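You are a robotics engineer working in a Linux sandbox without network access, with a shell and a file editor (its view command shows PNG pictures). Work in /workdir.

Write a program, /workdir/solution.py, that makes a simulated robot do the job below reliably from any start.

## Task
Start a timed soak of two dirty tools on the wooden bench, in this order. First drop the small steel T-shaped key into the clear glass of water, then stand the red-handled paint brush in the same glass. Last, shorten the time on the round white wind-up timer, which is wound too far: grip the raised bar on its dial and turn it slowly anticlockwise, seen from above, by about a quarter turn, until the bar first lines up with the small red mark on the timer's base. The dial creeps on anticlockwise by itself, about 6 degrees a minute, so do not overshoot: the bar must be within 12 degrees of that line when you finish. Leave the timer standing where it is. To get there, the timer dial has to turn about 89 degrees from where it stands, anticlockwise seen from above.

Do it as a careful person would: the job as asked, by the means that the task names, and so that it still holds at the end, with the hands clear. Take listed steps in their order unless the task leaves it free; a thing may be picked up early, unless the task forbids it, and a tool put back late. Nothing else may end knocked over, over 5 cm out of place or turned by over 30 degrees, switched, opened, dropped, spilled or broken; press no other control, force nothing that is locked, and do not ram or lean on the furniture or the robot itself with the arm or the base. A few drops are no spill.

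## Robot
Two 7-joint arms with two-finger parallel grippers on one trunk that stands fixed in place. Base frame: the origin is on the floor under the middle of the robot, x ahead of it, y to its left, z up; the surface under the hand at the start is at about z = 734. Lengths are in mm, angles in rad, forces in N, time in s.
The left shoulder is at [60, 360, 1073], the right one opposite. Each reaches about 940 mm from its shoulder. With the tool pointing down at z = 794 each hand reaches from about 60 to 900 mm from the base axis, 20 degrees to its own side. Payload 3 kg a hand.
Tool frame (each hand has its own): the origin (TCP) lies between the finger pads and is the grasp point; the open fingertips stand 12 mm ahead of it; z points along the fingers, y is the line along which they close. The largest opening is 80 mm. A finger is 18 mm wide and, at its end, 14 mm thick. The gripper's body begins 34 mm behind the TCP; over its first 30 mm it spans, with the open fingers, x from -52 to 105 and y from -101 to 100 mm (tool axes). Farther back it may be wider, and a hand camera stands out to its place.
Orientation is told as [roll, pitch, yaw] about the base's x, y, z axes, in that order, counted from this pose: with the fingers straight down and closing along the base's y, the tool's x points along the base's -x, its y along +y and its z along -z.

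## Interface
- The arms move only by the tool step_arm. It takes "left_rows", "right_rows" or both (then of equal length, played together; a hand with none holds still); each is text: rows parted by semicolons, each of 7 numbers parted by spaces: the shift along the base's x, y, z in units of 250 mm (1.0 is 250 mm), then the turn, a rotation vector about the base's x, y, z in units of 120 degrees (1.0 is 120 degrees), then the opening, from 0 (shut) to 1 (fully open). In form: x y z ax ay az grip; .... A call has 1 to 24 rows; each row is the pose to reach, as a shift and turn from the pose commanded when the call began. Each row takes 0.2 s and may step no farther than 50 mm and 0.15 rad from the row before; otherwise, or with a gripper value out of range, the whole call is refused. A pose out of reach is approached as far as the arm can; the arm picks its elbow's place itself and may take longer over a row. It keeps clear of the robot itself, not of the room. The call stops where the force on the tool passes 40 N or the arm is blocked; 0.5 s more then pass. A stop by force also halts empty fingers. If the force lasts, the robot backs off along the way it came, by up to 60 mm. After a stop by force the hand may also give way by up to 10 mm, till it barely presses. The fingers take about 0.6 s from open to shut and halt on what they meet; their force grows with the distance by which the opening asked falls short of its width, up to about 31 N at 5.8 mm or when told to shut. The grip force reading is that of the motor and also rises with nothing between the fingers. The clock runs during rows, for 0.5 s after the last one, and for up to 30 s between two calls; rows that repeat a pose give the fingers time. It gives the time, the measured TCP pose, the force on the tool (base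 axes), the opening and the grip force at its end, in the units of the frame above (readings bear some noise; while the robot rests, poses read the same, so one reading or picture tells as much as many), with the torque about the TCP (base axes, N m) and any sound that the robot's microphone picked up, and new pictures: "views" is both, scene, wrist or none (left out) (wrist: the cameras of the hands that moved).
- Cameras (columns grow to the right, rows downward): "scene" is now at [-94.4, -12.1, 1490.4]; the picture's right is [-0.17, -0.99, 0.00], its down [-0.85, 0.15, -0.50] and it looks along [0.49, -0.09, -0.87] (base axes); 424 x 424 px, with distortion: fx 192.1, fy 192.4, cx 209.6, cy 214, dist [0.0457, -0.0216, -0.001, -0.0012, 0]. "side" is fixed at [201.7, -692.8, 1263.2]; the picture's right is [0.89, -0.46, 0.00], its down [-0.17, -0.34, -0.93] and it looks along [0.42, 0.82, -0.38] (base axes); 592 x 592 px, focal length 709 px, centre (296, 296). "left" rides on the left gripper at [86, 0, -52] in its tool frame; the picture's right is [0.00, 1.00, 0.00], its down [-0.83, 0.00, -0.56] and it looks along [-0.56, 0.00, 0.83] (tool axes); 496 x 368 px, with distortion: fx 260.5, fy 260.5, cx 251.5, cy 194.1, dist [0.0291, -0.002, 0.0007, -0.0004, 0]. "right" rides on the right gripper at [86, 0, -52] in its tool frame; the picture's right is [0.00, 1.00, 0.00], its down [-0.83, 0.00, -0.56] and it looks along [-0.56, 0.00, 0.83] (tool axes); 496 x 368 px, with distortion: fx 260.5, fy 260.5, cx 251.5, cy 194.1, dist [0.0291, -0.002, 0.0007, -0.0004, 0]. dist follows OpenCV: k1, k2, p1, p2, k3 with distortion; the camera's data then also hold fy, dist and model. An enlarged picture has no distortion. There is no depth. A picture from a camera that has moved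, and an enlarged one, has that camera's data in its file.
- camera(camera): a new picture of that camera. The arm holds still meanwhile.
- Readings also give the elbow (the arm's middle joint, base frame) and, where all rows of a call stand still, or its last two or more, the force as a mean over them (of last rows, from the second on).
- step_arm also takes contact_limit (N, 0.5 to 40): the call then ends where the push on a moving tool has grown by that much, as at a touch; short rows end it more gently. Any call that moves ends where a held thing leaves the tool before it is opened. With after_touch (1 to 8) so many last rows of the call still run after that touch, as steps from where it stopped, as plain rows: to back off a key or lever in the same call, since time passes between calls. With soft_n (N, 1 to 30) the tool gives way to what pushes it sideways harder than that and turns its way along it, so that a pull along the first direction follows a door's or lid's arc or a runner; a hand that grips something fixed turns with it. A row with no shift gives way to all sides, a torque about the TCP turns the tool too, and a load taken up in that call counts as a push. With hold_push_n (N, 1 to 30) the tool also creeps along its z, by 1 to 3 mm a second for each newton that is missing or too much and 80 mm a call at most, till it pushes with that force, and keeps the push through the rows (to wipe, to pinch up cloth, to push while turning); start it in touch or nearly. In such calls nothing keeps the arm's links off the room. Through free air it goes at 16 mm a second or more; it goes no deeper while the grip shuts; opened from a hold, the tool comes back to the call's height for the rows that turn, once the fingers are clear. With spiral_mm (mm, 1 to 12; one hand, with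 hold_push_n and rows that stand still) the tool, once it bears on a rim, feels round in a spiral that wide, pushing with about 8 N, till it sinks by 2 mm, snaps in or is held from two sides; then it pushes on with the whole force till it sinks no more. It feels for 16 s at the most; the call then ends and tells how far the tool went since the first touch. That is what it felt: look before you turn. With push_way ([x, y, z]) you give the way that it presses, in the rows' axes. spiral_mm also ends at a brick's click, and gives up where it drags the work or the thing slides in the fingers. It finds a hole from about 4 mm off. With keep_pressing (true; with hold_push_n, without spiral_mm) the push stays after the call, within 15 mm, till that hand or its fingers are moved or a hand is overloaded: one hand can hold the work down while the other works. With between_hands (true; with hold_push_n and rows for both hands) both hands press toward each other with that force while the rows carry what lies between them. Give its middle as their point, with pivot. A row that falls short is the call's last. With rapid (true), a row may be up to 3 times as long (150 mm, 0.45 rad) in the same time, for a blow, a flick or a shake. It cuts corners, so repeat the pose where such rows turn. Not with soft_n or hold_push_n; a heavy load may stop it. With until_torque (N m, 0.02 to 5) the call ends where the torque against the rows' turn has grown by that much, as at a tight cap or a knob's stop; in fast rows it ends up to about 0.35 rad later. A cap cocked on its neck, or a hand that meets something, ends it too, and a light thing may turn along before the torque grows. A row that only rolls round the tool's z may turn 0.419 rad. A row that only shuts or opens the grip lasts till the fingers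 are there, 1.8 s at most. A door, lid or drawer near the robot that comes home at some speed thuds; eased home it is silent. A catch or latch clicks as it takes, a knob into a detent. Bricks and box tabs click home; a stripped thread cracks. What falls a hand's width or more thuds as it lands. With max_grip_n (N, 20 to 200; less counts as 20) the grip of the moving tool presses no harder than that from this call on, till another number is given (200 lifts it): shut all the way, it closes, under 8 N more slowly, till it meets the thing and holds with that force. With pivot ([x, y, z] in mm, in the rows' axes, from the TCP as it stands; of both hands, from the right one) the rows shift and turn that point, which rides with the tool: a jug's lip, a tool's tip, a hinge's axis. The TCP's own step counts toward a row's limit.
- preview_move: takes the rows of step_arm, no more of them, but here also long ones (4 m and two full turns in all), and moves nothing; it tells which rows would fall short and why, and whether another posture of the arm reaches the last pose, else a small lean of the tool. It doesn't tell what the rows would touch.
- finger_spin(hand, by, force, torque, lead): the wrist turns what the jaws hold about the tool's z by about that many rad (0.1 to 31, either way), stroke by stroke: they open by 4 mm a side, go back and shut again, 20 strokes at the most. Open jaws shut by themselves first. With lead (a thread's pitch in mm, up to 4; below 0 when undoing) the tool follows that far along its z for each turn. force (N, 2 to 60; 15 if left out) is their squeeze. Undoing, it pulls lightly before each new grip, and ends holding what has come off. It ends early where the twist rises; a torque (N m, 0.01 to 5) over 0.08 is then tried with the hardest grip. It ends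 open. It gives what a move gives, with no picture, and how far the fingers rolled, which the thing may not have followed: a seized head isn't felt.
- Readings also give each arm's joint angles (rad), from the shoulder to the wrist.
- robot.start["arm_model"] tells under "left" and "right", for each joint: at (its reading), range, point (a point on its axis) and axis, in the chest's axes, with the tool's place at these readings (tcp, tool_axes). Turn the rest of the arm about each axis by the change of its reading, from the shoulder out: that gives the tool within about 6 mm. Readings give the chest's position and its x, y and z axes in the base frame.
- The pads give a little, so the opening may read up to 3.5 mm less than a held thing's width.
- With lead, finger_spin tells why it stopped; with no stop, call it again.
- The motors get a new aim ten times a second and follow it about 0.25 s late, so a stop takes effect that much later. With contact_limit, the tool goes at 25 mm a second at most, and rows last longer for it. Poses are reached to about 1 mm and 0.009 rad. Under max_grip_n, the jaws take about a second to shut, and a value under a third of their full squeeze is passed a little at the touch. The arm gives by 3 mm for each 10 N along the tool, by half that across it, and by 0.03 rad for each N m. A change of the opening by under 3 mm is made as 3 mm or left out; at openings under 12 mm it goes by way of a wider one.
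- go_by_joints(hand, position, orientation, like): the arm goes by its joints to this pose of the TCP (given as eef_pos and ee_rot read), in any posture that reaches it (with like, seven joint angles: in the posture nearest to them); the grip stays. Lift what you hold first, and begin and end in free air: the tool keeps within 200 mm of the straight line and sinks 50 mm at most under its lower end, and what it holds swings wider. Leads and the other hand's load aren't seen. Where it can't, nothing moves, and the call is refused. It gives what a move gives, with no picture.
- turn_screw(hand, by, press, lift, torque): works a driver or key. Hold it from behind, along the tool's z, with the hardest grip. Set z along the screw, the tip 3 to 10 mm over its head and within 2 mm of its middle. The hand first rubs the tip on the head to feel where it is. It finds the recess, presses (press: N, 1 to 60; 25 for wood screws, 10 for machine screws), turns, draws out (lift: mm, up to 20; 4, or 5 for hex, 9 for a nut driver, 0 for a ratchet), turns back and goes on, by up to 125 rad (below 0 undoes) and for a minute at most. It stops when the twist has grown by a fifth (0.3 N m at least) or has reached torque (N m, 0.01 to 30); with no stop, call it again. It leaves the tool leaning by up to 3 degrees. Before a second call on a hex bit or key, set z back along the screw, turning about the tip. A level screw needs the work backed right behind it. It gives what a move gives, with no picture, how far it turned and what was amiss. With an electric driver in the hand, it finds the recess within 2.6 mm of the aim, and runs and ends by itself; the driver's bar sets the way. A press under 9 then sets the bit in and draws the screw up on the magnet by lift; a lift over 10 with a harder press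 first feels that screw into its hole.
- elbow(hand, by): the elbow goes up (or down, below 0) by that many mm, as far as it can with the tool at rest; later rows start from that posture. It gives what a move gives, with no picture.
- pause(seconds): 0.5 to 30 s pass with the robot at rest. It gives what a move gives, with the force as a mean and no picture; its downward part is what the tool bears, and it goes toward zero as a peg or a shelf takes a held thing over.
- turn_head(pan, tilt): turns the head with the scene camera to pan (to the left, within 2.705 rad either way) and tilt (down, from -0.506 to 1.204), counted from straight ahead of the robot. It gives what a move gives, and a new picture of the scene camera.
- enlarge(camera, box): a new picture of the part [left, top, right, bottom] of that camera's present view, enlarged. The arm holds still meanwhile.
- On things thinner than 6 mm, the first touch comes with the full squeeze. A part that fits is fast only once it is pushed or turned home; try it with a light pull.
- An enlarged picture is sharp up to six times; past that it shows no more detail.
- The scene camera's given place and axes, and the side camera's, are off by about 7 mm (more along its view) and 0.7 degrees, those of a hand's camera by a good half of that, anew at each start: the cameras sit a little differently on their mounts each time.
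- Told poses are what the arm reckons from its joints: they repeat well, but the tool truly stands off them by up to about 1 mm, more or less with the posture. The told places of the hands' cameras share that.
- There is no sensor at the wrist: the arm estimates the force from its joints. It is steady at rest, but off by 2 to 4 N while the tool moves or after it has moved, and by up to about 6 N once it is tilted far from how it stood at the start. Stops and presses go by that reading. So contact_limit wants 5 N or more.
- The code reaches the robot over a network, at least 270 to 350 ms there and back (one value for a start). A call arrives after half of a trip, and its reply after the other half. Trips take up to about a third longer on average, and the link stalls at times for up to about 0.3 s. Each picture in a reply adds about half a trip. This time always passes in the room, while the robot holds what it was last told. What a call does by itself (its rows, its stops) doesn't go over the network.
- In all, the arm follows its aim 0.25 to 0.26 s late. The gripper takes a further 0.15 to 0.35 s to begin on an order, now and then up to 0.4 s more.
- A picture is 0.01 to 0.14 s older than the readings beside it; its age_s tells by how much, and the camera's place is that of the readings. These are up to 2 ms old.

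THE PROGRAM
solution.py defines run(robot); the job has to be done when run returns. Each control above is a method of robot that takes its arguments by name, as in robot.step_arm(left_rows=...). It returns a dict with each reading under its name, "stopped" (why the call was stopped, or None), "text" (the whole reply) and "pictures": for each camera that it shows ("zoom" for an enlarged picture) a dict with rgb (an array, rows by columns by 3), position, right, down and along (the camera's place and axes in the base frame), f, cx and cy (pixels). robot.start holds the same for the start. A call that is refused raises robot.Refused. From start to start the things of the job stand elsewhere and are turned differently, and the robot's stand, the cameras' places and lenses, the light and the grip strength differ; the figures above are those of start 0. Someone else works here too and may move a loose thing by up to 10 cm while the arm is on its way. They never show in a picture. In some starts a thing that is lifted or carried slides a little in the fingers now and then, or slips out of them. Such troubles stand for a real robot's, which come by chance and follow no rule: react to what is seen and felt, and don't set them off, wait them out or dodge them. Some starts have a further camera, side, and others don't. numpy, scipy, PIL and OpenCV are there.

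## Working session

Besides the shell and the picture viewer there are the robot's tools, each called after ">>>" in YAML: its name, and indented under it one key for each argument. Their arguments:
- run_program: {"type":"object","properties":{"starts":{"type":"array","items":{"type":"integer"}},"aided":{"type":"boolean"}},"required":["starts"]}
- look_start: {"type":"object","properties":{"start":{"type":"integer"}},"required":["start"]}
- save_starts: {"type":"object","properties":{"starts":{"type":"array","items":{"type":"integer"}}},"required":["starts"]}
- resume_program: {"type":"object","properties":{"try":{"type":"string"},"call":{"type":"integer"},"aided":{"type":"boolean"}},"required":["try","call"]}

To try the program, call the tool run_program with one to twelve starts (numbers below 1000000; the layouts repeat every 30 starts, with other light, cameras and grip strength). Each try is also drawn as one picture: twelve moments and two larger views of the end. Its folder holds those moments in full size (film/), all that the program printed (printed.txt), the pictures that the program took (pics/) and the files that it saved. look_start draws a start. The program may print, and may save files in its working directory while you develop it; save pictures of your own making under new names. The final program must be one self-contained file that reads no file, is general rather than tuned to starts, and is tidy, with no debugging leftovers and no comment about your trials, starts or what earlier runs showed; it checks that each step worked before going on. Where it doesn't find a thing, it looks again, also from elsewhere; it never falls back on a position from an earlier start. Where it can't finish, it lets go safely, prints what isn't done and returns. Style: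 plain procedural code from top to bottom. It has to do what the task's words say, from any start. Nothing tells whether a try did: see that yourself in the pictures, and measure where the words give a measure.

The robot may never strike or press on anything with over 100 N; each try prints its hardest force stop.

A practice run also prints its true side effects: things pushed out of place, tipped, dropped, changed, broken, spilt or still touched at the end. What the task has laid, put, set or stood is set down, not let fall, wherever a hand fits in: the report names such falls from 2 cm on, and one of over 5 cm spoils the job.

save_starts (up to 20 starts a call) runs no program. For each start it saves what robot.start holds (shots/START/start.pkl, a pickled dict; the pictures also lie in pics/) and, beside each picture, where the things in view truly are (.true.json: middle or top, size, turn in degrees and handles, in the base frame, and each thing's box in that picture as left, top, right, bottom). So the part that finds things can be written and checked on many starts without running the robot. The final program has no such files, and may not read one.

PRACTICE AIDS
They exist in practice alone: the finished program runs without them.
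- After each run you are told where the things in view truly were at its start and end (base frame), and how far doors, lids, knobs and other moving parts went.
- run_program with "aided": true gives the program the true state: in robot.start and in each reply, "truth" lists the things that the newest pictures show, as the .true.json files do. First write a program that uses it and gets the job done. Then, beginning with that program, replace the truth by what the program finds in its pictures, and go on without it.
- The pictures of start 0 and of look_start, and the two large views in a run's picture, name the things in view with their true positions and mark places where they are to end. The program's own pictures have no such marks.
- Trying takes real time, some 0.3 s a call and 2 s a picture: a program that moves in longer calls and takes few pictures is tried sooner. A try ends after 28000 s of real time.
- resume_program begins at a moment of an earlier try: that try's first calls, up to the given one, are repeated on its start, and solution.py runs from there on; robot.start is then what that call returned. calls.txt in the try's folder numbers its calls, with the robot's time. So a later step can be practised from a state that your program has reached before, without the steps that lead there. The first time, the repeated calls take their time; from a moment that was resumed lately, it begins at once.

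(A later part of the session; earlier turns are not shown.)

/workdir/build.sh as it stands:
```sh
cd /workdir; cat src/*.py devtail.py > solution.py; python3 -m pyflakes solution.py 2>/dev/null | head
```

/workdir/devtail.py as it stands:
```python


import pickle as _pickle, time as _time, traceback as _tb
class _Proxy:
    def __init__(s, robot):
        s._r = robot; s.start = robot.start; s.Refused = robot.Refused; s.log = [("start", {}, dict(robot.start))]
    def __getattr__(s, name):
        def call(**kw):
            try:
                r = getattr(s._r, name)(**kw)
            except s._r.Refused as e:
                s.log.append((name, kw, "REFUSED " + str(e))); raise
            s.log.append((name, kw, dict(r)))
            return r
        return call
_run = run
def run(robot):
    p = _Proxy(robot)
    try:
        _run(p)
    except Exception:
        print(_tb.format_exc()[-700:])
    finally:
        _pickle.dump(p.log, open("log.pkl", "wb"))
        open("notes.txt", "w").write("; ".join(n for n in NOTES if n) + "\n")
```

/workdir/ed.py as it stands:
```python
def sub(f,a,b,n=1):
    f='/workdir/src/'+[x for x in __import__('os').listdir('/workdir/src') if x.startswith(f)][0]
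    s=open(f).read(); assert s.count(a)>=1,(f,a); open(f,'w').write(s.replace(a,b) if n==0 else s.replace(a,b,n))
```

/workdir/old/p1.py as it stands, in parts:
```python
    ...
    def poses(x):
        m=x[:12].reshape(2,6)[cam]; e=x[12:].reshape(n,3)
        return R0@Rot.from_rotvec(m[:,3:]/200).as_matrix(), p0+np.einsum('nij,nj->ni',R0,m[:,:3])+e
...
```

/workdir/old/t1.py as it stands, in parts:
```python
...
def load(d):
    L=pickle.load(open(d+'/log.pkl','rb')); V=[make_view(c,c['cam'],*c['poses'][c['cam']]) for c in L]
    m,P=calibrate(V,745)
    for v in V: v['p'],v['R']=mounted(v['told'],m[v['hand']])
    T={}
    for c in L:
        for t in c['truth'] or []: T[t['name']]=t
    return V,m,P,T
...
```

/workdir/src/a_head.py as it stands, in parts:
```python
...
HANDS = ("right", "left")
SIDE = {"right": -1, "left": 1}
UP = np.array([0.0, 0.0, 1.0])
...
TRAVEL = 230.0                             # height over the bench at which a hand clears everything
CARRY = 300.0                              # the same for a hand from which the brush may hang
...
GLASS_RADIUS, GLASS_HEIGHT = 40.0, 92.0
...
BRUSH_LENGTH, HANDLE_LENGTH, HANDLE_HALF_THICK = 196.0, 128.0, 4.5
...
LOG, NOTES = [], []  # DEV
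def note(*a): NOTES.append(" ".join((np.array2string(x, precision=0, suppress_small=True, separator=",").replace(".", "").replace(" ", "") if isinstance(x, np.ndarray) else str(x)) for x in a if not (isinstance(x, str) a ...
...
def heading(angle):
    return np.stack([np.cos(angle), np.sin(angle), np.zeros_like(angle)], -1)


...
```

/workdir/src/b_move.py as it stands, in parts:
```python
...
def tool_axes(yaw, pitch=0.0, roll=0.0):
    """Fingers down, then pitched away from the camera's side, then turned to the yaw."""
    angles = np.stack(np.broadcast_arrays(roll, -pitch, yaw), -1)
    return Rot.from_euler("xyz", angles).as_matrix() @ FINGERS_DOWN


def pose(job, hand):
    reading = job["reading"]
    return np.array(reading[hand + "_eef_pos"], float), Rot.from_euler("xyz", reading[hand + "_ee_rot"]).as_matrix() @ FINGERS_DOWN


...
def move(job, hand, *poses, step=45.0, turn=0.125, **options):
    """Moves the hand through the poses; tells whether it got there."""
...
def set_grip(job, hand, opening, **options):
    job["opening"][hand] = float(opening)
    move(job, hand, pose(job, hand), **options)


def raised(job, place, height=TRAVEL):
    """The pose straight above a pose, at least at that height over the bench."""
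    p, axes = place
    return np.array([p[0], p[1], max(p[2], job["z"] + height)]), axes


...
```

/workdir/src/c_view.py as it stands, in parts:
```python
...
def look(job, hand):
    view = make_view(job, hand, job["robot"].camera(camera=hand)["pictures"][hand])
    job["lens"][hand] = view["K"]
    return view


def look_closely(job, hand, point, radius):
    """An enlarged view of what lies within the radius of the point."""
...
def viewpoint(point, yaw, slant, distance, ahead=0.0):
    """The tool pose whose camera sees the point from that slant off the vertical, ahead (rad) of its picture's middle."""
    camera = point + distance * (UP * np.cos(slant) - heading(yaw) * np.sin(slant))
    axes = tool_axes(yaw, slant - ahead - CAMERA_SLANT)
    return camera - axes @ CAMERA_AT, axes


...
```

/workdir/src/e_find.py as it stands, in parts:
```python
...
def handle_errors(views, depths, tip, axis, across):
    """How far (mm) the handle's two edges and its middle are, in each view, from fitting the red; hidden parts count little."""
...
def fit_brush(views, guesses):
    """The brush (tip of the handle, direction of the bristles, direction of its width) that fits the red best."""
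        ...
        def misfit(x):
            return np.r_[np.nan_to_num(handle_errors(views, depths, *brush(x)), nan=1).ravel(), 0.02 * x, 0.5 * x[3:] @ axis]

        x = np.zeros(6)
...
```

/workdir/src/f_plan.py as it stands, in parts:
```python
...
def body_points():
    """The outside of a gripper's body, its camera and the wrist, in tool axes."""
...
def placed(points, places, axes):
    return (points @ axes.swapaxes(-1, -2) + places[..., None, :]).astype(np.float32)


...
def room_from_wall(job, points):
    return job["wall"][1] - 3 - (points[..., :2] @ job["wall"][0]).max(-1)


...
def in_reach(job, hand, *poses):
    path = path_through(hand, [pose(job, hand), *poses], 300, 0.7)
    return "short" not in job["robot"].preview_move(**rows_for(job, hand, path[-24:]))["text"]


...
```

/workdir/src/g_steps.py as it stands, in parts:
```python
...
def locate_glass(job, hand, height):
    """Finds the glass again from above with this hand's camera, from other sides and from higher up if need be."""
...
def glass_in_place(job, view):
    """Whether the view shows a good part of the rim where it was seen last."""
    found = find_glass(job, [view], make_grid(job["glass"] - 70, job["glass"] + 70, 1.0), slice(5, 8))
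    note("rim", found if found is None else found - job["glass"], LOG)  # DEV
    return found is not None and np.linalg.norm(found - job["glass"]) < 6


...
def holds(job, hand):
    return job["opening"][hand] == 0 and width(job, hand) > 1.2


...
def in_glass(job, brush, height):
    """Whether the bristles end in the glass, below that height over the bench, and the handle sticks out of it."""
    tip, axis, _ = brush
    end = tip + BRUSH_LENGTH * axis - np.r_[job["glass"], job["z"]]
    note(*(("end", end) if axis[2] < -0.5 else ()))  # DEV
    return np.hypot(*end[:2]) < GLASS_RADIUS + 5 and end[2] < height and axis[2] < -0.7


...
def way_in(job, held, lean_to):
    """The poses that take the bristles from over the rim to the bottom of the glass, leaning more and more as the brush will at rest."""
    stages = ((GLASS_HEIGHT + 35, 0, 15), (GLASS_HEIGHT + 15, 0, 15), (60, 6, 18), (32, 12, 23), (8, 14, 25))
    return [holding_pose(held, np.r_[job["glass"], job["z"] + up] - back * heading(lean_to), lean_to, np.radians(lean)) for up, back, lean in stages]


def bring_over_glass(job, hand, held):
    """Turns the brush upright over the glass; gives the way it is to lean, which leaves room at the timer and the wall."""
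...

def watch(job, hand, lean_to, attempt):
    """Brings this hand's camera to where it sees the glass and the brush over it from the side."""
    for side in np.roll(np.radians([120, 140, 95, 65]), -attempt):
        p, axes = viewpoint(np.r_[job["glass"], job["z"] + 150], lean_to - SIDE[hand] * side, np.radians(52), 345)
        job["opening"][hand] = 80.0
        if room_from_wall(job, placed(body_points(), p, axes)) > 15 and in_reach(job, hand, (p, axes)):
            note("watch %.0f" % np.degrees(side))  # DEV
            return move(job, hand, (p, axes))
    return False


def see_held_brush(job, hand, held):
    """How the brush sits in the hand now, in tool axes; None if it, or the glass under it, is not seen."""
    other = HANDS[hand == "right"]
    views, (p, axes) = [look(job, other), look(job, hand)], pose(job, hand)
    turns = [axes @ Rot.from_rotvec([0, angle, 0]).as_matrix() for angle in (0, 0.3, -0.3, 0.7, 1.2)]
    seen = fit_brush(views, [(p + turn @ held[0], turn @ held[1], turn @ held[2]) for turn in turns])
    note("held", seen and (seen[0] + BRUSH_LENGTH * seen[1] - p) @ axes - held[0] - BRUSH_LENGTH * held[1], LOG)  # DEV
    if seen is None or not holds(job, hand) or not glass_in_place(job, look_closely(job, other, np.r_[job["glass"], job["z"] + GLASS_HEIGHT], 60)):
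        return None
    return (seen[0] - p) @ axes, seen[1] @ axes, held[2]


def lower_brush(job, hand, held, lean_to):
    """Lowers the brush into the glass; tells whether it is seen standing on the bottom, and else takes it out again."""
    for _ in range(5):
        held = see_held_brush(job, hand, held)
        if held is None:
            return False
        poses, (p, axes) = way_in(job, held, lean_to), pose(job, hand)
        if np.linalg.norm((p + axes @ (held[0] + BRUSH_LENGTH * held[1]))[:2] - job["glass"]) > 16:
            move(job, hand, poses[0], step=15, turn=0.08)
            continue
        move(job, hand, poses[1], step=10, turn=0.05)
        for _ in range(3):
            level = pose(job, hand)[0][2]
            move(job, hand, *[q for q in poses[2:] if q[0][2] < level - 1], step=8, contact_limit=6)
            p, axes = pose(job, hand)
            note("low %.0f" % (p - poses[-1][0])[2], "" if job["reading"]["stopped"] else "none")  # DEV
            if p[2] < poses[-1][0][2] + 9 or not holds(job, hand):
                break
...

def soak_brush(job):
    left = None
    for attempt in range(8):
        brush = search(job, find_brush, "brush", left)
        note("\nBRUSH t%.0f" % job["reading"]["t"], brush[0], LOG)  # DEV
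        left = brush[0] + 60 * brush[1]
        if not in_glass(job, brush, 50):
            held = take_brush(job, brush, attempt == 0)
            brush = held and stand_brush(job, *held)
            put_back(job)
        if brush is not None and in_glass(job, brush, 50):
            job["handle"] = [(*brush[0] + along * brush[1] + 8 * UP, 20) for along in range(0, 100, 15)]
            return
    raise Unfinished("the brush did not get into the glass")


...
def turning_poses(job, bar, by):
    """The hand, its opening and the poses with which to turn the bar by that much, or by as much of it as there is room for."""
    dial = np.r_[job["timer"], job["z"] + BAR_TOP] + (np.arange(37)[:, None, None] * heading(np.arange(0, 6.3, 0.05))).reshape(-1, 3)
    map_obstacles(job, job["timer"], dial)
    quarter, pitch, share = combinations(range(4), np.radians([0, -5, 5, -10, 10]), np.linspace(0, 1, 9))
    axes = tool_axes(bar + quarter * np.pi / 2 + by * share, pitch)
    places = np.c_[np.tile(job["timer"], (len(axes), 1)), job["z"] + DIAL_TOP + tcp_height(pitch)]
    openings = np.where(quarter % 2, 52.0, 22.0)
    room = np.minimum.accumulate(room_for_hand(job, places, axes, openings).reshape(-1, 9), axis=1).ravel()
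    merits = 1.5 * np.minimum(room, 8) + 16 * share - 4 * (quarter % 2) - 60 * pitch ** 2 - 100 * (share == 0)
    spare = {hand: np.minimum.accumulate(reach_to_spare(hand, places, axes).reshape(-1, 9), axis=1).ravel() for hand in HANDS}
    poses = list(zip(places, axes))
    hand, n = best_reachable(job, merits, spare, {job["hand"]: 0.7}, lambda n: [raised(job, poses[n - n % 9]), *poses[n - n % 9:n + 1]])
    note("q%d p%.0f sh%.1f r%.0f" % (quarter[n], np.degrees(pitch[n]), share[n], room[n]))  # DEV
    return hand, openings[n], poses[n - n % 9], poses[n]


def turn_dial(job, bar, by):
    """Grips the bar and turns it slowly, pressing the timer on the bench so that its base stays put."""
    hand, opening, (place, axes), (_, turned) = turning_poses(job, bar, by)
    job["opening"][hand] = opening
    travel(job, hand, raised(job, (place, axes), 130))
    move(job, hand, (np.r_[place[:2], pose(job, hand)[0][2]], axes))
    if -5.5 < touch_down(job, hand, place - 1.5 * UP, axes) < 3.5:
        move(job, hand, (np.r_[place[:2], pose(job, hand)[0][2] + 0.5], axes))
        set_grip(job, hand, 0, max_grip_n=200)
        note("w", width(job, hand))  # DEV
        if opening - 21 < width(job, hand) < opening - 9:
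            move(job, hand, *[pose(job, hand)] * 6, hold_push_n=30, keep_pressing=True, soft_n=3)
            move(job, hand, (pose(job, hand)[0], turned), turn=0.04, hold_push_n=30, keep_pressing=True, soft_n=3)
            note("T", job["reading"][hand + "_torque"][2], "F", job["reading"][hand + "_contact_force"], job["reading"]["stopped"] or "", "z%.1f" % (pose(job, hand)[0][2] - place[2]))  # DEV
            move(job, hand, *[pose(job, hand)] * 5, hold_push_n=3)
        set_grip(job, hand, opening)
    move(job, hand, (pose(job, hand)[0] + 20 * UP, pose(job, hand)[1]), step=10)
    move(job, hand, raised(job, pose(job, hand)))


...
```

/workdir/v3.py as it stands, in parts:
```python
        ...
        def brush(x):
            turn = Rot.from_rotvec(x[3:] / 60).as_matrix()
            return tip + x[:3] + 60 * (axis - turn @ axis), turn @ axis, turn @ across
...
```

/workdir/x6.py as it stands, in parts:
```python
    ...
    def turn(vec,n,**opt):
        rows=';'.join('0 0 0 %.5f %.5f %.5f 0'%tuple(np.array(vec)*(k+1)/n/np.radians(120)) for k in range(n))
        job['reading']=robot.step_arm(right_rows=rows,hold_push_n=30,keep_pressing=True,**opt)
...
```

View /workdir/view/a.png

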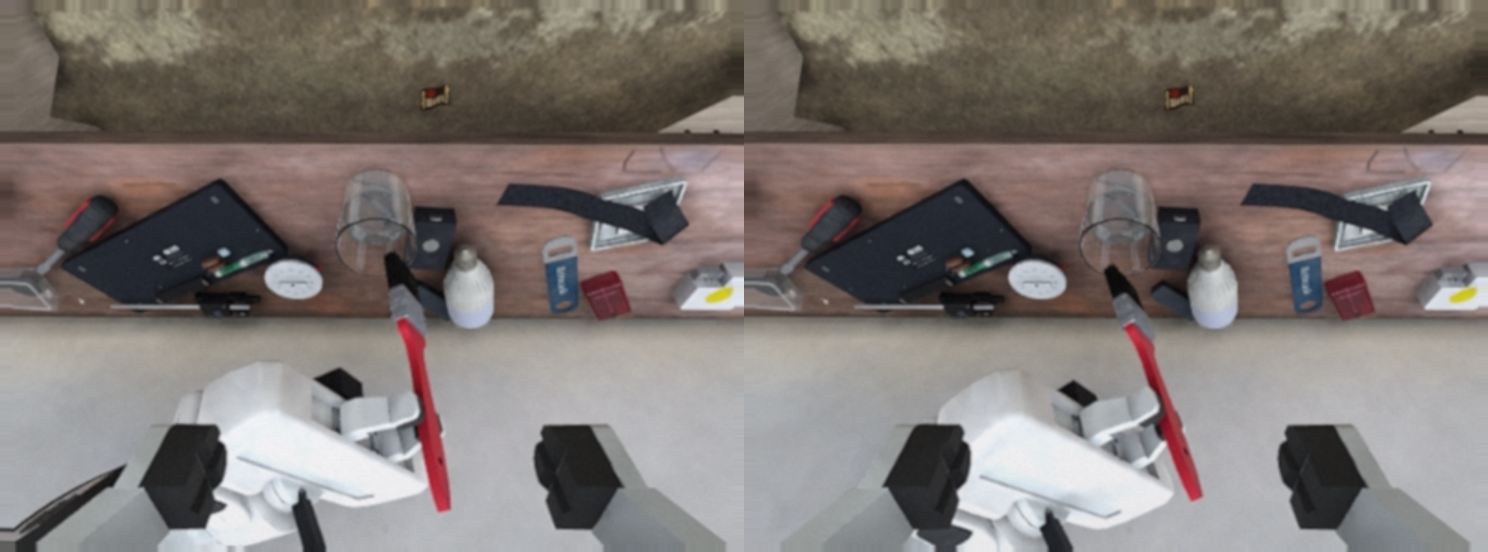

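```bash
cd /workdir && python3 - <<'E'
from ed import sub
sub('e','''            return np.r_[np.nan_to_num(handle_errors(views, depths, *brush(x)), nan=1).ravel(), 0.02 * x, 0.5 * x[3:] @ axis]
''','''            sideways = np.repeat([x[:3] @ across, x[3:] @ np.cross(axis, across)], 8)
            return np.r_[np.nan_to_num(handle_errors(views, depths, *brush(x)), nan=1).ravel(), 0.02 * x, 0.5 * x[3:] @ axis, 0.3 * sideways]
''')
s=open('src/g_steps.py').read()
a=s.index('def watch('); b=s.index('def soak_brush(')
new='''def watch(job, hand, lean_to, attempt):
    """This hand's views of the brush over the glass from two sides; it stays at the last."""
    views = []
    job["opening"][hand] = 80.0
    for side in np.radians([170, 120, 145, 95, 65, 200]) + 0.12 * attempt:
        p, axes = viewpoint(np.r_[job["glass"], job["z"] + 150], lean_to - SIDE[hand] * side, np.radians(52), 345)
        if len(views) < 2 and room_from_wall(job, placed(body_points(), p, axes)) > 15 and in_reach(job, hand, (p, axes)):
            note("watch %.0f" % np.degrees(side))  # DEV
            move(job, hand, (p, axes))
            views.append(look(job, hand))
    return views


def see_held_brush(job, hand, held, views):
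    """How the brush sits in the hand now, in tool axes; None if it, or the glass under it, is not seen."""
    if not views or not holds(job, hand):
        return None
    p, axes = pose(job, hand)
    turns = [axes @ Rot.from_rotvec([0, angle, 0]).as_matrix() for angle in (0, 0.3, -0.3, 0.7, 1.2)]
    seen = fit_brush(views, [(p + turn @ held[0], turn @ held[1], turn @ held[2]) for turn in turns])
    note("held", seen and (seen[0] + BRUSH_LENGTH * seen[1] - p) @ axes - held[0] - BRUSH_LENGTH * held[1], LOG)  # DEV
    rim = np.r_[job["glass"], job["z"] + GLASS_HEIGHT]
    if seen is None or not glass_in_place(job, look_closely(job, views[-1]["hand"], rim, 60)):
        return None
    return (seen[0] - p) @ axes, seen[1] @ axes, held[2]


def lower_brush(job, hand, held, lean_to, attempt):
    """Lowers the brush into the glass while the other hand watches; tells whether it is seen standing on the bottom."""
    other = HANDS[hand == "right"]
    views = watch(job, other, lean_to, attempt)
    for _ in range(4):
        held = see_held_brush(job, hand, held, views)
        if held is None:
            return False
        poses, (p, axes) = way_in(job, held, lean_to), pose(job, hand)
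        if np.linalg.norm((p + axes @ (held[0] + BRUSH_LENGTH * held[1]))[:2] - job["glass"]) > 22:
            move(job, hand, poses[0], step=15, turn=0.08)
            views = [look(job, other)]
            continue
        move(job, hand, *poses[:2], step=10, turn=0.05)
        for _ in range(3):
            level = pose(job, hand)[0][2]
            move(job, hand, *[q for q in poses[2:] if q[0][2] < level - 1], step=8, contact_limit=6)
            p, axes = pose(job, hand)
            note("low %.0f" % (p - poses[-1][0])[2], "" if job["reading"]["stopped"] else "none")  # DEV
            if not poses[-1][0][2] + 9 < p[2] < level - 3 or not holds(job, hand):
                break
        seen = see_held_brush(job, hand, held, [look(job, other)])
        if seen is not None and in_glass(job, (p + axes @ seen[0], axes @ seen[1], None), 30):
            return True
        move(job, hand, *[q for q in poses[::-1] if q[0][2] > p[2]], step=8)
        views = watch(job, other, lean_to, attempt) if holds(job, hand) else []
    return False


def stand_brush(job, hand, held):
    """Stands the brush in the glass and lets go; gives the brush as it is then seen, or None."""
    for attempt in range(3):
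        if holds(job, hand):
            locate_glass(job, hand, CARRY)
        if not holds(job, hand):
            break
        lean_to = bring_over_glass(job, hand, held)
        if holds(job, hand) and lower_brush(job, hand, held, lean_to, attempt):
            move(job, hand, (pose(job, hand)[0] + UP, pose(job, hand)[1]))
            set_grip(job, hand, 50)
            p, axes = pose(job, hand)
            move(job, hand, (p - 45 * axes[:, 2], axes), raised(job, (p - 45 * axes[:, 2], axes), TRAVEL + 30), step=20)
            down = -(0.83 * UP + 0.56 * heading(lean_to))
            end = np.r_[job["glass"], job["z"] + 14] - 21 * heading(lean_to)
            return fit_brush([look(job, each) for each in HANDS], [(end - BRUSH_LENGTH * down, down, heading(lean_to - np.pi / 2))])
    return None


'''
open('src/g_steps.py','w').write(s[:a]+new+s[b:])
sub('g','''    axes = tool_axes(bar + quarter * np.pi / 2 + by * share, pitch)
''','''    turn = np.where(quarter % 2, np.clip(by, -0.8, 0.8), by) * share
    axes = tool_axes(bar + quarter * np.pi / 2 + turn, pitch)
''')
sub('g','16 * share - 4','16 * turn / by - 4')
sub('g','''    """The hand, its opening and the poses with which to turn the bar by that much, or by as much of it as there is room for."""''',
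'''    """The hand, its opening and the poses with which to turn the bar by that much, or by as much of it as there is room for.

    The bar is held by its sides; by its ends only where the hand does not fit otherwise, and for a short turn.
    """''')
sub('g','''            move(job, hand, (pose(job, hand)[0], turned), turn=0.04, hold_push_n=30, keep_pressing=True, soft_n=3)
''','''            giving = {"soft_n": 3} if opening < 30 else {}
            move(job, hand, (pose(job, hand)[0], turned), turn=0.04, hold_push_n=30, keep_pressing=True, **giving)
''')
E
sh build.sh; python3 - <<'E'
import json,glob
for s in range(30):
    th={}
    for f in glob.glob(f'/workdir/shots/{s}/pics/*.true.json'):
        for t in json.load(open(f))['things']: th[t['name']]=t
    g=lambda k:[ (t['centre'][:2],t.get('yaw')) for n,t in th.items() if k in n][:1]
    print(s,g('t key'),g('glass'),g('wind-up'))
E
```

```text
0 [([636.0, -59.0], 86.0)] [([545.0, -58.0], -90.0)] [([667.0, -163.0], -63.0)]
1 [([602.0, -79.0], -5.0)] [([595.0, -8.0], -90.0)] []
2 [([766.0, -27.0], -154.0)] [([645.0, -8.0], -90.0)] []
3 [([635.0, 30.0], -41.0)] [([545.0, 42.0], -90.0)] [([667.0, -63.0], -63.0)]
4 [([586.0, -30.0], 5.0)] [([595.0, 42.0], -90.0)] []
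5 [([673.0, -55.0], 150.0)] [([541.0, -86.0], 41.0)] []
6 [([695.0, 35.0], -6.0)] [([595.0, 42.0], -90.0)] [([717.0, -63.0], -63.0)]
7 [([499.0, -199.0], -94.0)] [([545.0, -8.0], -90.0)] []
8 [([661.0, -12.0], 170.0)] [([545.0, -8.0], -90.0)] []
9 [([727.0, 39.0], 62.0)] [([619.0, 26.0], -88.0)] []
10 [([727.0, -11.0], 80.0)] [([641.0, -43.0], 26.0)] []
11 [([704.0, 23.0], 173.0)] [([572.0, 26.0], -178.0)] []
12 [([530.0, -87.0], 0.0)] [([545.0, -8.0], -90.0)] []
13 [([609.0, -79.0], -12.0)] [([595.0, -8.0], -90.0)] []
14 [([619.0, -85.0], 10.0)] [([595.0, -8.0], -90.0)] []
15 [([736.0, 29.0], -162.0)] [([582.0, 5.0], 138.0)] [([717.0, -63.0], -63.0)]
16 [([639.0, -30.0], -16.0)] [([545.0, -8.0], -90.0)] [([667.0, -113.0], -63.0)]
17 [([748.0, -28.0], -164.0)] [([595.0, -8.0], -90.0)] []
18 [([822.0, -1.0], -19.0)] [([645.0, -8.0], -90.0)] []
19 [([706.0, -22.0], -136.0)] [([595.0, -8.0], -90.0)] [([717.0, -113.0], -63.0)]
20 [([733.0, 33.0], -99.0)] [([653.0, 5.0], 168.0)] []
21 [([667.0, 38.0], 151.0)] [([545.0, 42.0], -90.0)] []
22 [([681.0, 25.0], 18.0)] [([595.0, 42.0], -90.0)] []
23 [([567.0, -82.0], -171.0)] [([595.0, -8.0], -90.0)] [([717.0, -113.0], -63.0)]
24 [([711.0, -8.0], 10.0)] [([595.0, -8.0], -90.0)] []
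25 [([667.0, -11.0], 90.0)] [([595.0, -8.0], -90.0)] [([717.0, -113.0], -63.0)]
26 [([517.0, -75.0], 176.0)] [([545.0, -8.0], -90.0)] []
27 [([683.0, -49.0], 17.0)] [([589.0, -96.0], 14.0)] [([717.0, -163.0], -63.0)]
28 [([702.0, -12.0], -117.0)] [([595.0, -8.0], -90.0)] [([717.0, -113.0], -63.0)]
29 [([709.0, -20.0], -177.0)] [([608.0, -22.0], -92.0)] []
```

>>> run_program:
  starts: [181,184,187,193,194,198]
  aided: true

```text
start 181: the program ran to its end; ended at 102 s after 55 calls; force stops 0; side effects: none; picture: runs/022_start181/film.png
truly, at the start (base frame, mm): small steel t key middle [602.0, -79.0, 738.0], turned -5.0 degrees; glass tumbler middle [595.0, -8.0, 780.0], turned -90.0 degrees; medium red paint brush middle [641.0, 117.0, 741.0], turned 31.0 degrees; timer dial middle [717.0, -113.0, 763.0], turned to 268.9 degrees (shut 0.0, open 330.0); black webbing strap middle [616.0, 262.0, 743.0], its own corners [[614.0, 135.0, 735.0], [606.0, 295.0, 747.0], [587.0, 318.0, 741.0], [584.0, 142.0, 735.0]], 88% lying open; pale grey light switch middle [627.0, 298.0, 740.0], turned -73.0 degrees; keyboard power slider middle [676.0, -195.0, 751.0], slid to 0.0 (shut 0.0, open 5.0); brown capacitor middle [690.0, -215.0, 757.0], turned -64.0 degrees; big led bulb middle [720.0, 115.0, 766.0], turned -76.0 degrees; brown capacitor middle [699.0, -210.0, 757.0], turned -63.0 degrees; black power adapter middle [651.0, 61.0, 749.0], turned 176.0 degrees; black and red screwdriver middle [661.0, -382.0, 749.0], turned -53.0 degrees; grey aaa battery middle [691.0, -161.0, 747.0], turned -63.0 degrees; green aaa battery middle [711.0, -200.0, 747.0], turned -63.0 degrees; black keyboard middle [696.0, -271.0, 745.0], turned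 -63.0 degrees; blue bottle opener middle [746.0, 257.0, 736.0], turned -150.0 degrees
truly, at the end (base frame, mm): small steel t key middle [595.0, -7.0, 751.0], turned -100.0 degrees; glass tumbler middle [595.0, -8.0, 780.0], turned -90.0 degrees; medium red paint brush middle [641.0, 117.0, 741.0], turned 31.0 degrees; timer dial middle [717.0, -113.0, 763.0], turned to 258.6 degrees (shut 0.0, open 330.0); junction box lid middle [582.0, -459.0, 758.0], turned -134.0 degrees; black aerial middle [570.0, 450.0, 740.0], turned -90.0 degrees; white junction box middle [579.0, -455.0, 745.0], turned -134.0 degrees; black and red screwdriver middle [661.0, -382.0, 749.0], turned -53.0 degrees; blue plastic clip middle [599.0, -598.0, 744.0], turned -90.0 degrees; white card insert middle [630.0, 610.0, 763.0], turned -167.0 degrees; pale grey light switch middle [627.0, 298.0, 740.0], turned -73.0 degrees; black trim bar middle [688.0, 557.0, 741.0], turned -159.0 degrees; black webbing strap middle [616.0, 262.0, 743.0], its own corners [[614.0, 135.0, 735.0], [606.0, 295.0, 747.0], [587.0, 318.0, 741.0], [584.0, 142.0, 735.0]], 88% lying open; round yellow sticker middle [746.0, 470.0, 762.0], its own corners [[735.0, 481.0, 762.0], [735.0, 459.0, 762.0], [761.0, 459.0, 762.0], [761.0, 481.0, 762.0]], 100% lying open; white power adapter middle [746.0, 471.0, 748.0], turned -90.0 degrees; clear plastic case middle [752.0, -500.0, 746.0], turned 174.0 degrees
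truly, parts that move: timer dial turns from 0 (shut) to 330 (open) degrees: 268.9 at the start, 258.6 to 268.9 on the way, 258.6 at the end; keyboard power slider slides from 0 (shut) to 5 (open) mm: 0 at the start, 0 to 0 on the way, 0 at the end; clear case lid turns from 0 (shut) to 150 (open) degrees: -0 at the start, -0 to -0 on the way, -0 at the end; keyboard battery spring slides from 0 (shut) to 6 (open) mm: 2.6 at the start, 2.6 to 2.6 on the way, 2.6 at the end
Not done, as no hand can get there: stand the brush in the glass; turn the timer's bar to the red mark

start 184: the program ran to its end; ended at 207 s after 98 calls; force stops 0; side effects: none; picture: runs/022_start184/film.png
truly, at the start (base frame, mm): small steel t key middle [586.0, -30.0, 738.0], turned 5.0 degrees; glass tumbler middle [595.0, 42.0, 780.0], turned -90.0 degrees; medium red paint brush middle [641.0, 166.0, 741.0], turned 31.0 degrees; timer dial middle [717.0, -63.0, 763.0], turned to 268.8 degrees (shut 0.0, open 330.0); black and red screwdriver middle [661.0, -332.0, 749.0], turned -53.0 degrees; brown capacitor middle [690.0, -165.0, 757.0], turned -64.0 degrees; brown capacitor middle [699.0, -161.0, 757.0], turned -63.0 degrees; keyboard power slider middle [676.0, -145.0, 751.0], slid to 0.0 (shut 0.0, open 5.0); black keyboard middle [696.0, -221.0, 745.0], turned -63.0 degrees; green aaa battery middle [711.0, -150.0, 747.0], turned -63.0 degrees; junction box lid middle [582.0, -409.0, 758.0], turned -134.0 degrees; grey aaa battery middle [691.0, -111.0, 747.0], turned -63.0 degrees; white junction box middle [579.0, -405.0, 745.0], turned -134.0 degrees; carriage guide rod middle [791.0, -245.0, 752.0], slid to 0.0 (shut 0.0, open 26.0); round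 wind-up timer middle [717.0, -63.0, 747.0], turned -63.0 degrees; black lens carriage middle [798.0, -175.0, 748.0], turned -90.0 degrees
truly, at the end (base frame, mm): small steel t key middle [594.0, 42.0, 750.0], turned 15.0 degrees; glass tumbler middle [595.0, 42.0, 780.0], turned -90.0 degrees; medium red paint brush middle [580.0, 71.0, 829.0], turned -64.0 degrees; timer dial middle [717.0, -62.0, 763.0], turned to 182.2 degrees (shut 0.0, open 330.0); junction box lid middle [582.0, -409.0, 758.0], turned -134.0 degrees; white junction box middle [579.0, -405.0, 745.0], turned -134.0 degrees; black aerial middle [570.0, 500.0, 740.0], turned -90.0 degrees; blue plastic clip middle [599.0, -548.0, 744.0], turned -90.0 degrees; pale grey light switch middle [627.0, 348.0, 740.0], turned -73.0 degrees; black webbing strap middle [617.0, 312.0, 743.0], its own corners [[614.0, 184.0, 735.0], [606.0, 345.0, 747.0], [587.0, 368.0, 741.0], [584.0, 191.0, 735.0]], 88% lying open; black and red screwdriver middle [661.0, -332.0, 749.0], turned -53.0 degrees; clear case lid middle [752.0, -450.0, 760.0], turned to -0.0 degrees (shut 0.0, open 150.0); white card insert middle [630.0, 660.0, 763.0], turned -167.0 degrees; round yellow sticker middle [746.0, 520.0, 762.0], its own corners [[735.0, 531.0, 762.0], [735.0, 509.0, 762.0], [761.0, 509.0, 762.0], [761.0, 531.0, 762.0]], 100% lying open; small black speaker middle [744.0, -444.0, 746.0], turned 174.0 degrees; black trim bar middle [688.0, 607.0, 741.0], turned -159.0 degrees
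truly, parts that move: timer dial turns from 0 (shut) to 330 (open) degrees: 268.8 at the start, 182.2 to 268.8 on the way, 182.2 at the end; keyboard power slider slides from 0 (shut) to 5 (open) mm: 0 at the start, 0 to 0 on the way, 0 at the end; carriage guide rod slides from 0 (shut) to 26 (open) mm: 0 at the start, 0 to 0 on the way, 0 at the end; clear case lid turns from 0 (shut) to 150 (open) degrees: -0 at the start, -0 to -0 on the way, -0 at the end; keyboard battery spring slides from 0 (shut) to 6 (open) mm: 2.6 at the start, 2.6 to 2.6 on the way, 2.6 at the end

start 187: the program ran to its end; ended at 275 s after 135 calls; force stops 1, the hardest at 40 N; side effects: none; picture: runs/022_start187/film.png
truly, at the start (base frame, mm): small steel t key middle [499.0, -199.0, 738.0], turned -94.0 degrees; glass tumbler middle [545.0, -8.0, 780.0], turned -90.0 degrees; medium red paint brush middle [591.0, 117.0, 741.0], turned 31.0 degrees; timer dial middle [667.0, -113.0, 763.0], turned to 268.8 degrees (shut 0.0, open 330.0); big led bulb middle [670.0, 115.0, 766.0], turned -76.0 degrees; black webbing strap middle [566.0, 262.0, 743.0], its own corners [[564.0, 135.0, 735.0], [556.0, 295.0, 747.0], [537.0, 318.0, 741.0], [534.0, 142.0, 735.0]], 88% lying open; black power adapter middle [601.0, 61.0, 749.0], turned 176.0 degrees; pale grey light switch middle [577.0, 298.0, 740.0], turned -73.0 degrees; blue bottle opener middle [696.0, 257.0, 736.0], turned -150.0 degrees; grey battery cover middle [740.0, 83.0, 741.0], turned -133.0 degrees; red perfume bottle middle [721.0, 329.0, 749.0], turned 35.0 degrees; black and red screwdriver middle [611.0, -382.0, 749.0], turned -53.0 degrees; junction box lid middle [532.0, -459.0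, 758.0], turned -134.0 degrees; brown capacitor middle [640.0, -215.0, 757.0], turned -64.0 degrees; black keyboard middle [646.0, -271.0, 745.0], turned -63.0 degrees; brown capacitor middle [649.0, -210.0, 757.0], turned -63.0 degrees
truly, at the end (base frame, mm): small steel t key middle [545.0, -7.0, 750.0], turned -86.0 degrees; glass tumbler middle [545.0, -8.0, 780.0], turned -90.0 degrees; medium red paint brush middle [537.0, 28.0, 834.0], turned -71.0 degrees; timer dial middle [666.0, -113.0, 763.0], turned to 181.9 degrees (shut 0.0, open 330.0); junction box lid middle [532.0, -459.0, 758.0], turned -134.0 degrees; black aerial middle [520.0, 450.0, 740.0], turned -90.0 degrees; white junction box middle [529.0, -455.0, 745.0], turned -134.0 degrees; black and red screwdriver middle [611.0, -382.0, 749.0], turned -53.0 degrees; blue plastic clip middle [549.0, -598.0, 744.0], turned -90.0 degrees; white card insert middle [580.0, 610.0, 763.0], turned -167.0 degrees; pale grey light switch middle [577.0, 298.0, 740.0], turned -73.0 degrees; black webbing strap middle [562.0, 263.0, 743.0], its own corners [[552.0, 137.0, 735.0], [555.0, 295.0, 747.0], [537.0, 318.0, 740.0], [522.0, 146.0, 735.0]], 87% lying open; black trim bar middle [638.0, 557.0, 741.0], turned -159.0 degrees; round yellow sticker middle [696.0, 470.0, 762.0], its own corners [[685.0, 481.0, 762.0], [685.0, 459.0, 762.0], [711.0, 459.0, 762.0], [711.0, 481.0, 762.0]], 100% lying open; clear case lid middle [702.0, -500.0, 760.0], turned to -0.0 degrees (shut 0.0, open 150.0); small black speaker middle [694.0, -494.0, 746.0], turned 174.0 degrees
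truly, parts that move: timer dial turns from 0 (shut) to 330 (open) degrees: 268.8 at the start, 181.9 to 268.8 on the way, 181.9 at the end; clear case lid turns from 0 (shut) to 150 (open) degrees: -0 at the start, -0 to -0 on the way, -0 at the end; keyboard power slider slides from 0 (shut) to 5 (open) mm: 0 at the start, 0 to 0 on the way, 0 at the end; keyboard battery spring slides from 0 (shut) to 6 (open) mm: 2.6 at the start, 2.6 to 2.6 on the way, 2.6 at the end; carriage guide rod slides from 0 (shut) to 26 (open) mm: 0 at the start, 0 to 0 on the way, 0 at the end

start 193: the program ran to its end; ended at 211 s after 101 calls; force stops 0; side effects: none; picture: runs/022_start193/film.png
truly, at the start (base frame, mm): small steel t key middle [609.0, -79.0, 738.0], turned -12.0 degrees; glass tumbler middle [595.0, -8.0, 780.0], turned -90.0 degrees; medium red paint brush middle [641.0, 116.0, 741.0], turned 31.0 degrees; timer dial middle [717.0, -113.0, 763.0], turned to 268.8 degrees (shut 0.0, open 330.0); black webbing strap middle [617.0, 261.0, 743.0], its own corners [[614.0, 134.0, 735.0], [606.0, 294.0, 747.0], [587.0, 318.0, 741.0], [584.0, 141.0, 735.0]], 88% lying open; big led bulb middle [720.0, 115.0, 766.0], turned -76.0 degrees; black and red screwdriver middle [661.0, -382.0, 749.0], turned -53.0 degrees; pale grey light switch middle [627.0, 298.0, 740.0], turned -73.0 degrees; keyboard power slider middle [676.0, -195.0, 751.0], slid to 0.0 (shut 0.0, open 5.0); brown capacitor middle [690.0, -215.0, 757.0], turned -64.0 degrees; brown capacitor middle [699.0, -211.0, 757.0], turned -63.0 degrees; black power adapter middle [651.0, 61.0, 749.0], turned 176.0 degrees; black keyboard middle [696.0, -271.0, 745.0],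 turned -63.0 degrees; grey aaa battery middle [691.0, -161.0, 747.0], turned -63.0 degrees; blue bottle opener middle [746.0, 257.0, 736.0], turned -150.0 degrees; green aaa battery middle [711.0, -200.0, 747.0], turned -63.0 degrees
truly, at the end (base frame, mm): small steel t key middle [594.0, -9.0, 750.0], turned 23.0 degrees; glass tumbler middle [595.0, -8.0, 780.0], turned -90.0 degrees; medium red paint brush middle [578.0, 20.0, 829.0], turned -58.0 degrees; timer dial middle [717.0, -110.0, 763.0], turned to 183.1 degrees (shut 0.0, open 330.0); junction box lid middle [582.0, -459.0, 758.0], turned -134.0 degrees; black aerial middle [570.0, 450.0, 740.0], turned -90.0 degrees; white junction box middle [579.0, -455.0, 745.0], turned -134.0 degrees; black and red screwdriver middle [661.0, -382.0, 749.0], turned -53.0 degrees; blue plastic clip middle [599.0, -598.0, 744.0], turned -90.0 degrees; white card insert middle [630.0, 610.0, 763.0], turned -167.0 degrees; pale grey light switch middle [627.0, 298.0, 740.0], turned -73.0 degrees; black webbing strap middle [617.0, 261.0, 743.0], its own corners [[614.0, 134.0, 735.0], [606.0, 294.0, 747.0], [587.0, 318.0, 741.0], [584.0, 141.0, 735.0]], 88% lying open; black trim bar middle [688.0, 557.0, 741.0], turned -159.0 degrees; round yellow sticker middle [746.0, 470.0, 762.0], its own corners [[735.0, 481.0, 762.0], [735.0, 459.0, 762.0], [761.0, 459.0, 762.0], [761.0, 481.0, 762.0]], 100% lying open; clear case lid middle [752.0, -500.0, 760.0], turned to -0.0 degrees (shut 0.0, open 150.0); small black speaker middle [744.0, -494.0, 746.0], turned 174.0 degrees
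truly, parts that move: timer dial turns from 0 (shut) to 330 (open) degrees: 268.8 at the start, 183.1 to 268.8 on the way, 183.1 at the end; keyboard power slider slides from 0 (shut) to 5 (open) mm: 0 at the start, 0 to 0 on the way, 0 at the end; clear case lid turns from 0 (shut) to 150 (open) degrees: -0 at the start, -0 to -0 on the way, -0 at the end; keyboard battery spring slides from 0 (shut) to 6 (open) mm: 2.6 at the start, 2.6 to 2.6 on the way, 2.6 at the end; carriage guide rod slides from 0 (shut) to 26 (open) mm: 0 at the start, 0 to 0 on the way, 0 at the end

start 194: the program ran to its end; ended at 273 s after 141 calls; force stops 0; side effects: none; picture: runs/022_start194/film.png
truly, at the start (base frame, mm): small steel t key middle [619.0, -85.0, 738.0], turned 10.0 degrees; glass tumbler middle [595.0, -8.0, 780.0], turned -90.0 degrees; medium red paint brush middle [641.0, 116.0, 741.0], turned 31.0 degrees; timer dial middle [717.0, -113.0, 763.0], turned to 268.8 degrees (shut 0.0, open 330.0); black and red screwdriver middle [661.0, -382.0, 749.0], turned -53.0 degrees; brown capacitor middle [690.0, -215.0, 757.0], turned -64.0 degrees; black keyboard middle [696.0, -271.0, 745.0], turned -63.0 degrees; junction box lid middle [582.0, -459.0, 758.0], turned -134.0 degrees; brown capacitor middle [699.0, -211.0, 757.0], turned -63.0 degrees; keyboard power slider middle [676.0, -195.0, 751.0], slid to 0.0 (shut 0.0, open 5.0); green aaa battery middle [711.0, -200.0, 747.0], turned -63.0 degrees; white junction box middle [579.0, -455.0, 745.0], turned -134.0 degrees; black webbing strap middle [617.0, 261.0, 743.0], its own corners [[614.0, 134.0, 735.0], [606.0, 294.0, 747.0], [587.0, 318.0, 741.0], [584.0, 141.0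, 735.0]], 88% lying open; carriage guide rod middle [791.0, -295.0, 752.0], slid to 0.0 (shut 0.0, open 26.0); grey aaa battery middle [691.0, -161.0, 747.0], turned -63.0 degrees; pale grey light switch middle [627.0, 298.0, 740.0], turned -73.0 degrees
truly, at the end (base frame, mm): small steel t key middle [594.0, -8.0, 750.0], turned 18.0 degrees; glass tumbler middle [595.0, -8.0, 780.0], turned -90.0 degrees; medium red paint brush middle [579.0, 20.0, 829.0], turned -61.0 degrees; timer dial middle [715.0, -112.0, 763.0], turned to 181.3 degrees (shut 0.0, open 330.0); junction box lid middle [582.0, -459.0, 758.0], turned -134.0 degrees; black aerial middle [570.0, 450.0, 740.0], turned -90.0 degrees; white junction box middle [579.0, -455.0, 745.0], turned -134.0 degrees; black and red screwdriver middle [661.0, -382.0, 749.0], turned -53.0 degrees; white card insert middle [630.0, 610.0, 763.0], turned -167.0 degrees; pale grey light switch middle [627.0, 298.0, 740.0], turned -73.0 degrees; black webbing strap middle [617.0, 262.0, 743.0], its own corners [[614.0, 134.0, 735.0], [606.0, 295.0, 747.0], [587.0, 318.0, 741.0], [584.0, 141.0, 735.0]], 88% lying open; black trim bar middle [688.0, 557.0, 741.0], turned -159.0 degrees; round yellow sticker middle [746.0, 470.0, 762.0], its own corners [[735.0, 481.0, 762.0], [735.0, 459.0, 762.0], [761.0, 459.0, 762.0], [761.0, 481.0, 762.0]], 100% lying open; clear case lid middle [752.0, -500.0, 760.0], turned to -0.0 degrees (shut 0.0, open 150.0); small black speaker middle [744.0, -494.0, 746.0], turned 174.0 degrees; white power adapter middle [746.0, 471.0, 748.0], turned -90.0 degrees
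truly, parts that move: timer dial turns from 0 (shut) to 330 (open) degrees: 268.8 at the start, 181.3 to 268.8 on the way, 181.3 at the end; keyboard power slider slides from 0 (shut) to 5 (open) mm: 0 at the start, 0 to 0 on the way, 0 at the end; carriage guide rod slides from 0 (shut) to 26 (open) mm: 0 at the start, 0 to 0 on the way, 0 at the end; clear case lid turns from 0 (shut) to 150 (open) degrees: -0 at the start, -0 to -0 on the way, -0 at the end; keyboard battery spring slides from 0 (shut) to 6 (open) mm: 2.6 at the start, 2.6 to 2.6 on the way, 2.6 at the end

start 198: the program ran to its end; ended at 203 s after 98 calls; force stops 0; side effects: none; picture: runs/022_start198/film.png
truly, at the start (base frame, mm): small steel t key middle [822.0, -1.0, 738.0], turned -19.0 degrees; glass tumbler middle [645.0, -8.0, 780.0], turned -90.0 degrees; medium red paint brush middle [691.0, 116.0, 741.0], turned 31.0 degrees; timer dial middle [767.0, -113.0, 763.0], turned to 268.8 degrees (shut 0.0, open 330.0); black webbing strap middle [667.0, 261.0, 743.0], its own corners [[664.0, 134.0, 735.0], [656.0, 294.0, 747.0], [637.0, 318.0, 741.0], [634.0, 141.0, 735.0]], 88% lying open; pale grey light switch middle [677.0, 298.0, 740.0], turned -73.0 degrees; big led bulb middle [770.0, 115.0, 766.0], turned -76.0 degrees; blue bottle opener middle [796.0, 257.0, 736.0], turned -150.0 degrees; red perfume bottle middle [821.0, 329.0, 749.0], turned 35.0 degrees; black power adapter middle [701.0, 61.0, 749.0], turned 176.0 degrees; black aerial middle [620.0, 450.0, 740.0], turned -90.0 degrees; black and red screwdriver middle [711.0, -382.0, 749.0], turned -53.0 degrees; keyboard power slider middle [726.0, -195.0, 751.0], slid to 0.0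 (shut 0.0, open 5.0); round yellow sticker middle [796.0, 470.0, 762.0], its own corners [[785.0, 481.0, 762.0], [785.0, 459.0, 762.0], [811.0, 459.0, 762.0], [811.0, 481.0, 762.0]], 100% lying open; brown capacitor middle [740.0, -215.0, 757.0], turned -64.0 degrees; junction box lid middle [632.0, -459.0, 758.0], turned -134.0 degrees
truly, at the end (base frame, mm): small steel t key middle [644.0, -7.0, 750.0], turned -45.0 degrees; glass tumbler middle [645.0, -8.0, 780.0], turned -90.0 degrees; medium red paint brush middle [622.0, 19.0, 832.0], turned -49.0 degrees; timer dial middle [765.0, -112.0, 763.0], turned to 182.3 degrees (shut 0.0, open 330.0); junction box lid middle [632.0, -459.0, 758.0], turned -134.0 degrees; black aerial middle [620.0, 450.0, 740.0], turned -90.0 degrees; white junction box middle [629.0, -455.0, 745.0], turned -134.0 degrees; black and red screwdriver middle [711.0, -382.0, 749.0], turned -53.0 degrees; blue plastic clip middle [649.0, -598.0, 744.0], turned -90.0 degrees; white card insert middle [680.0, 610.0, 763.0], turned -167.0 degrees; pale grey light switch middle [677.0, 298.0, 740.0], turned -73.0 degrees; black webbing strap middle [667.0, 261.0, 743.0], its own corners [[664.0, 134.0, 735.0], [656.0, 294.0, 747.0], [637.0, 318.0, 741.0], [634.0, 141.0, 735.0]], 88% lying open; black trim bar middle [738.0, 557.0, 741.0], turned -159.0 degrees; round yellow sticker middle [796.0, 470.0, 762.0], its own corners [[785.0, 481.0, 762.0], [785.0, 459.0, 762.0], [811.0, 459.0, 762.0], [811.0, 481.0, 762.0]], 100% lying open; clear case lid middle [802.0, -500.0, 760.0], turned to -0.0 degrees (shut 0.0, open 150.0); small black speaker middle [794.0, -494.0, 746.0], turned 174.0 degrees
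truly, parts that move: timer dial turns from 0 (shut) to 330 (open) degrees: 268.8 at the start, 182.3 to 268.8 on the way, 182.3 at the end; keyboard power slider slides from 0 (shut) to 5 (open) mm: 0 at the start, 0 to 0 on the way, 0 at the end; clear case lid turns from 0 (shut) to 150 (open) degrees: -0 at the start, -0 to -0 on the way, -0 at the end; keyboard battery spring slides from 0 (shut) to 6 (open) mm: 2.6 at the start, 2.6 to 2.6 on the way, 2.6 at the end; carriage guide rod slides from 0 (shut) to 26 (open) mm: 0 at the start, 0 to 0 on the way, 0 at the end
```

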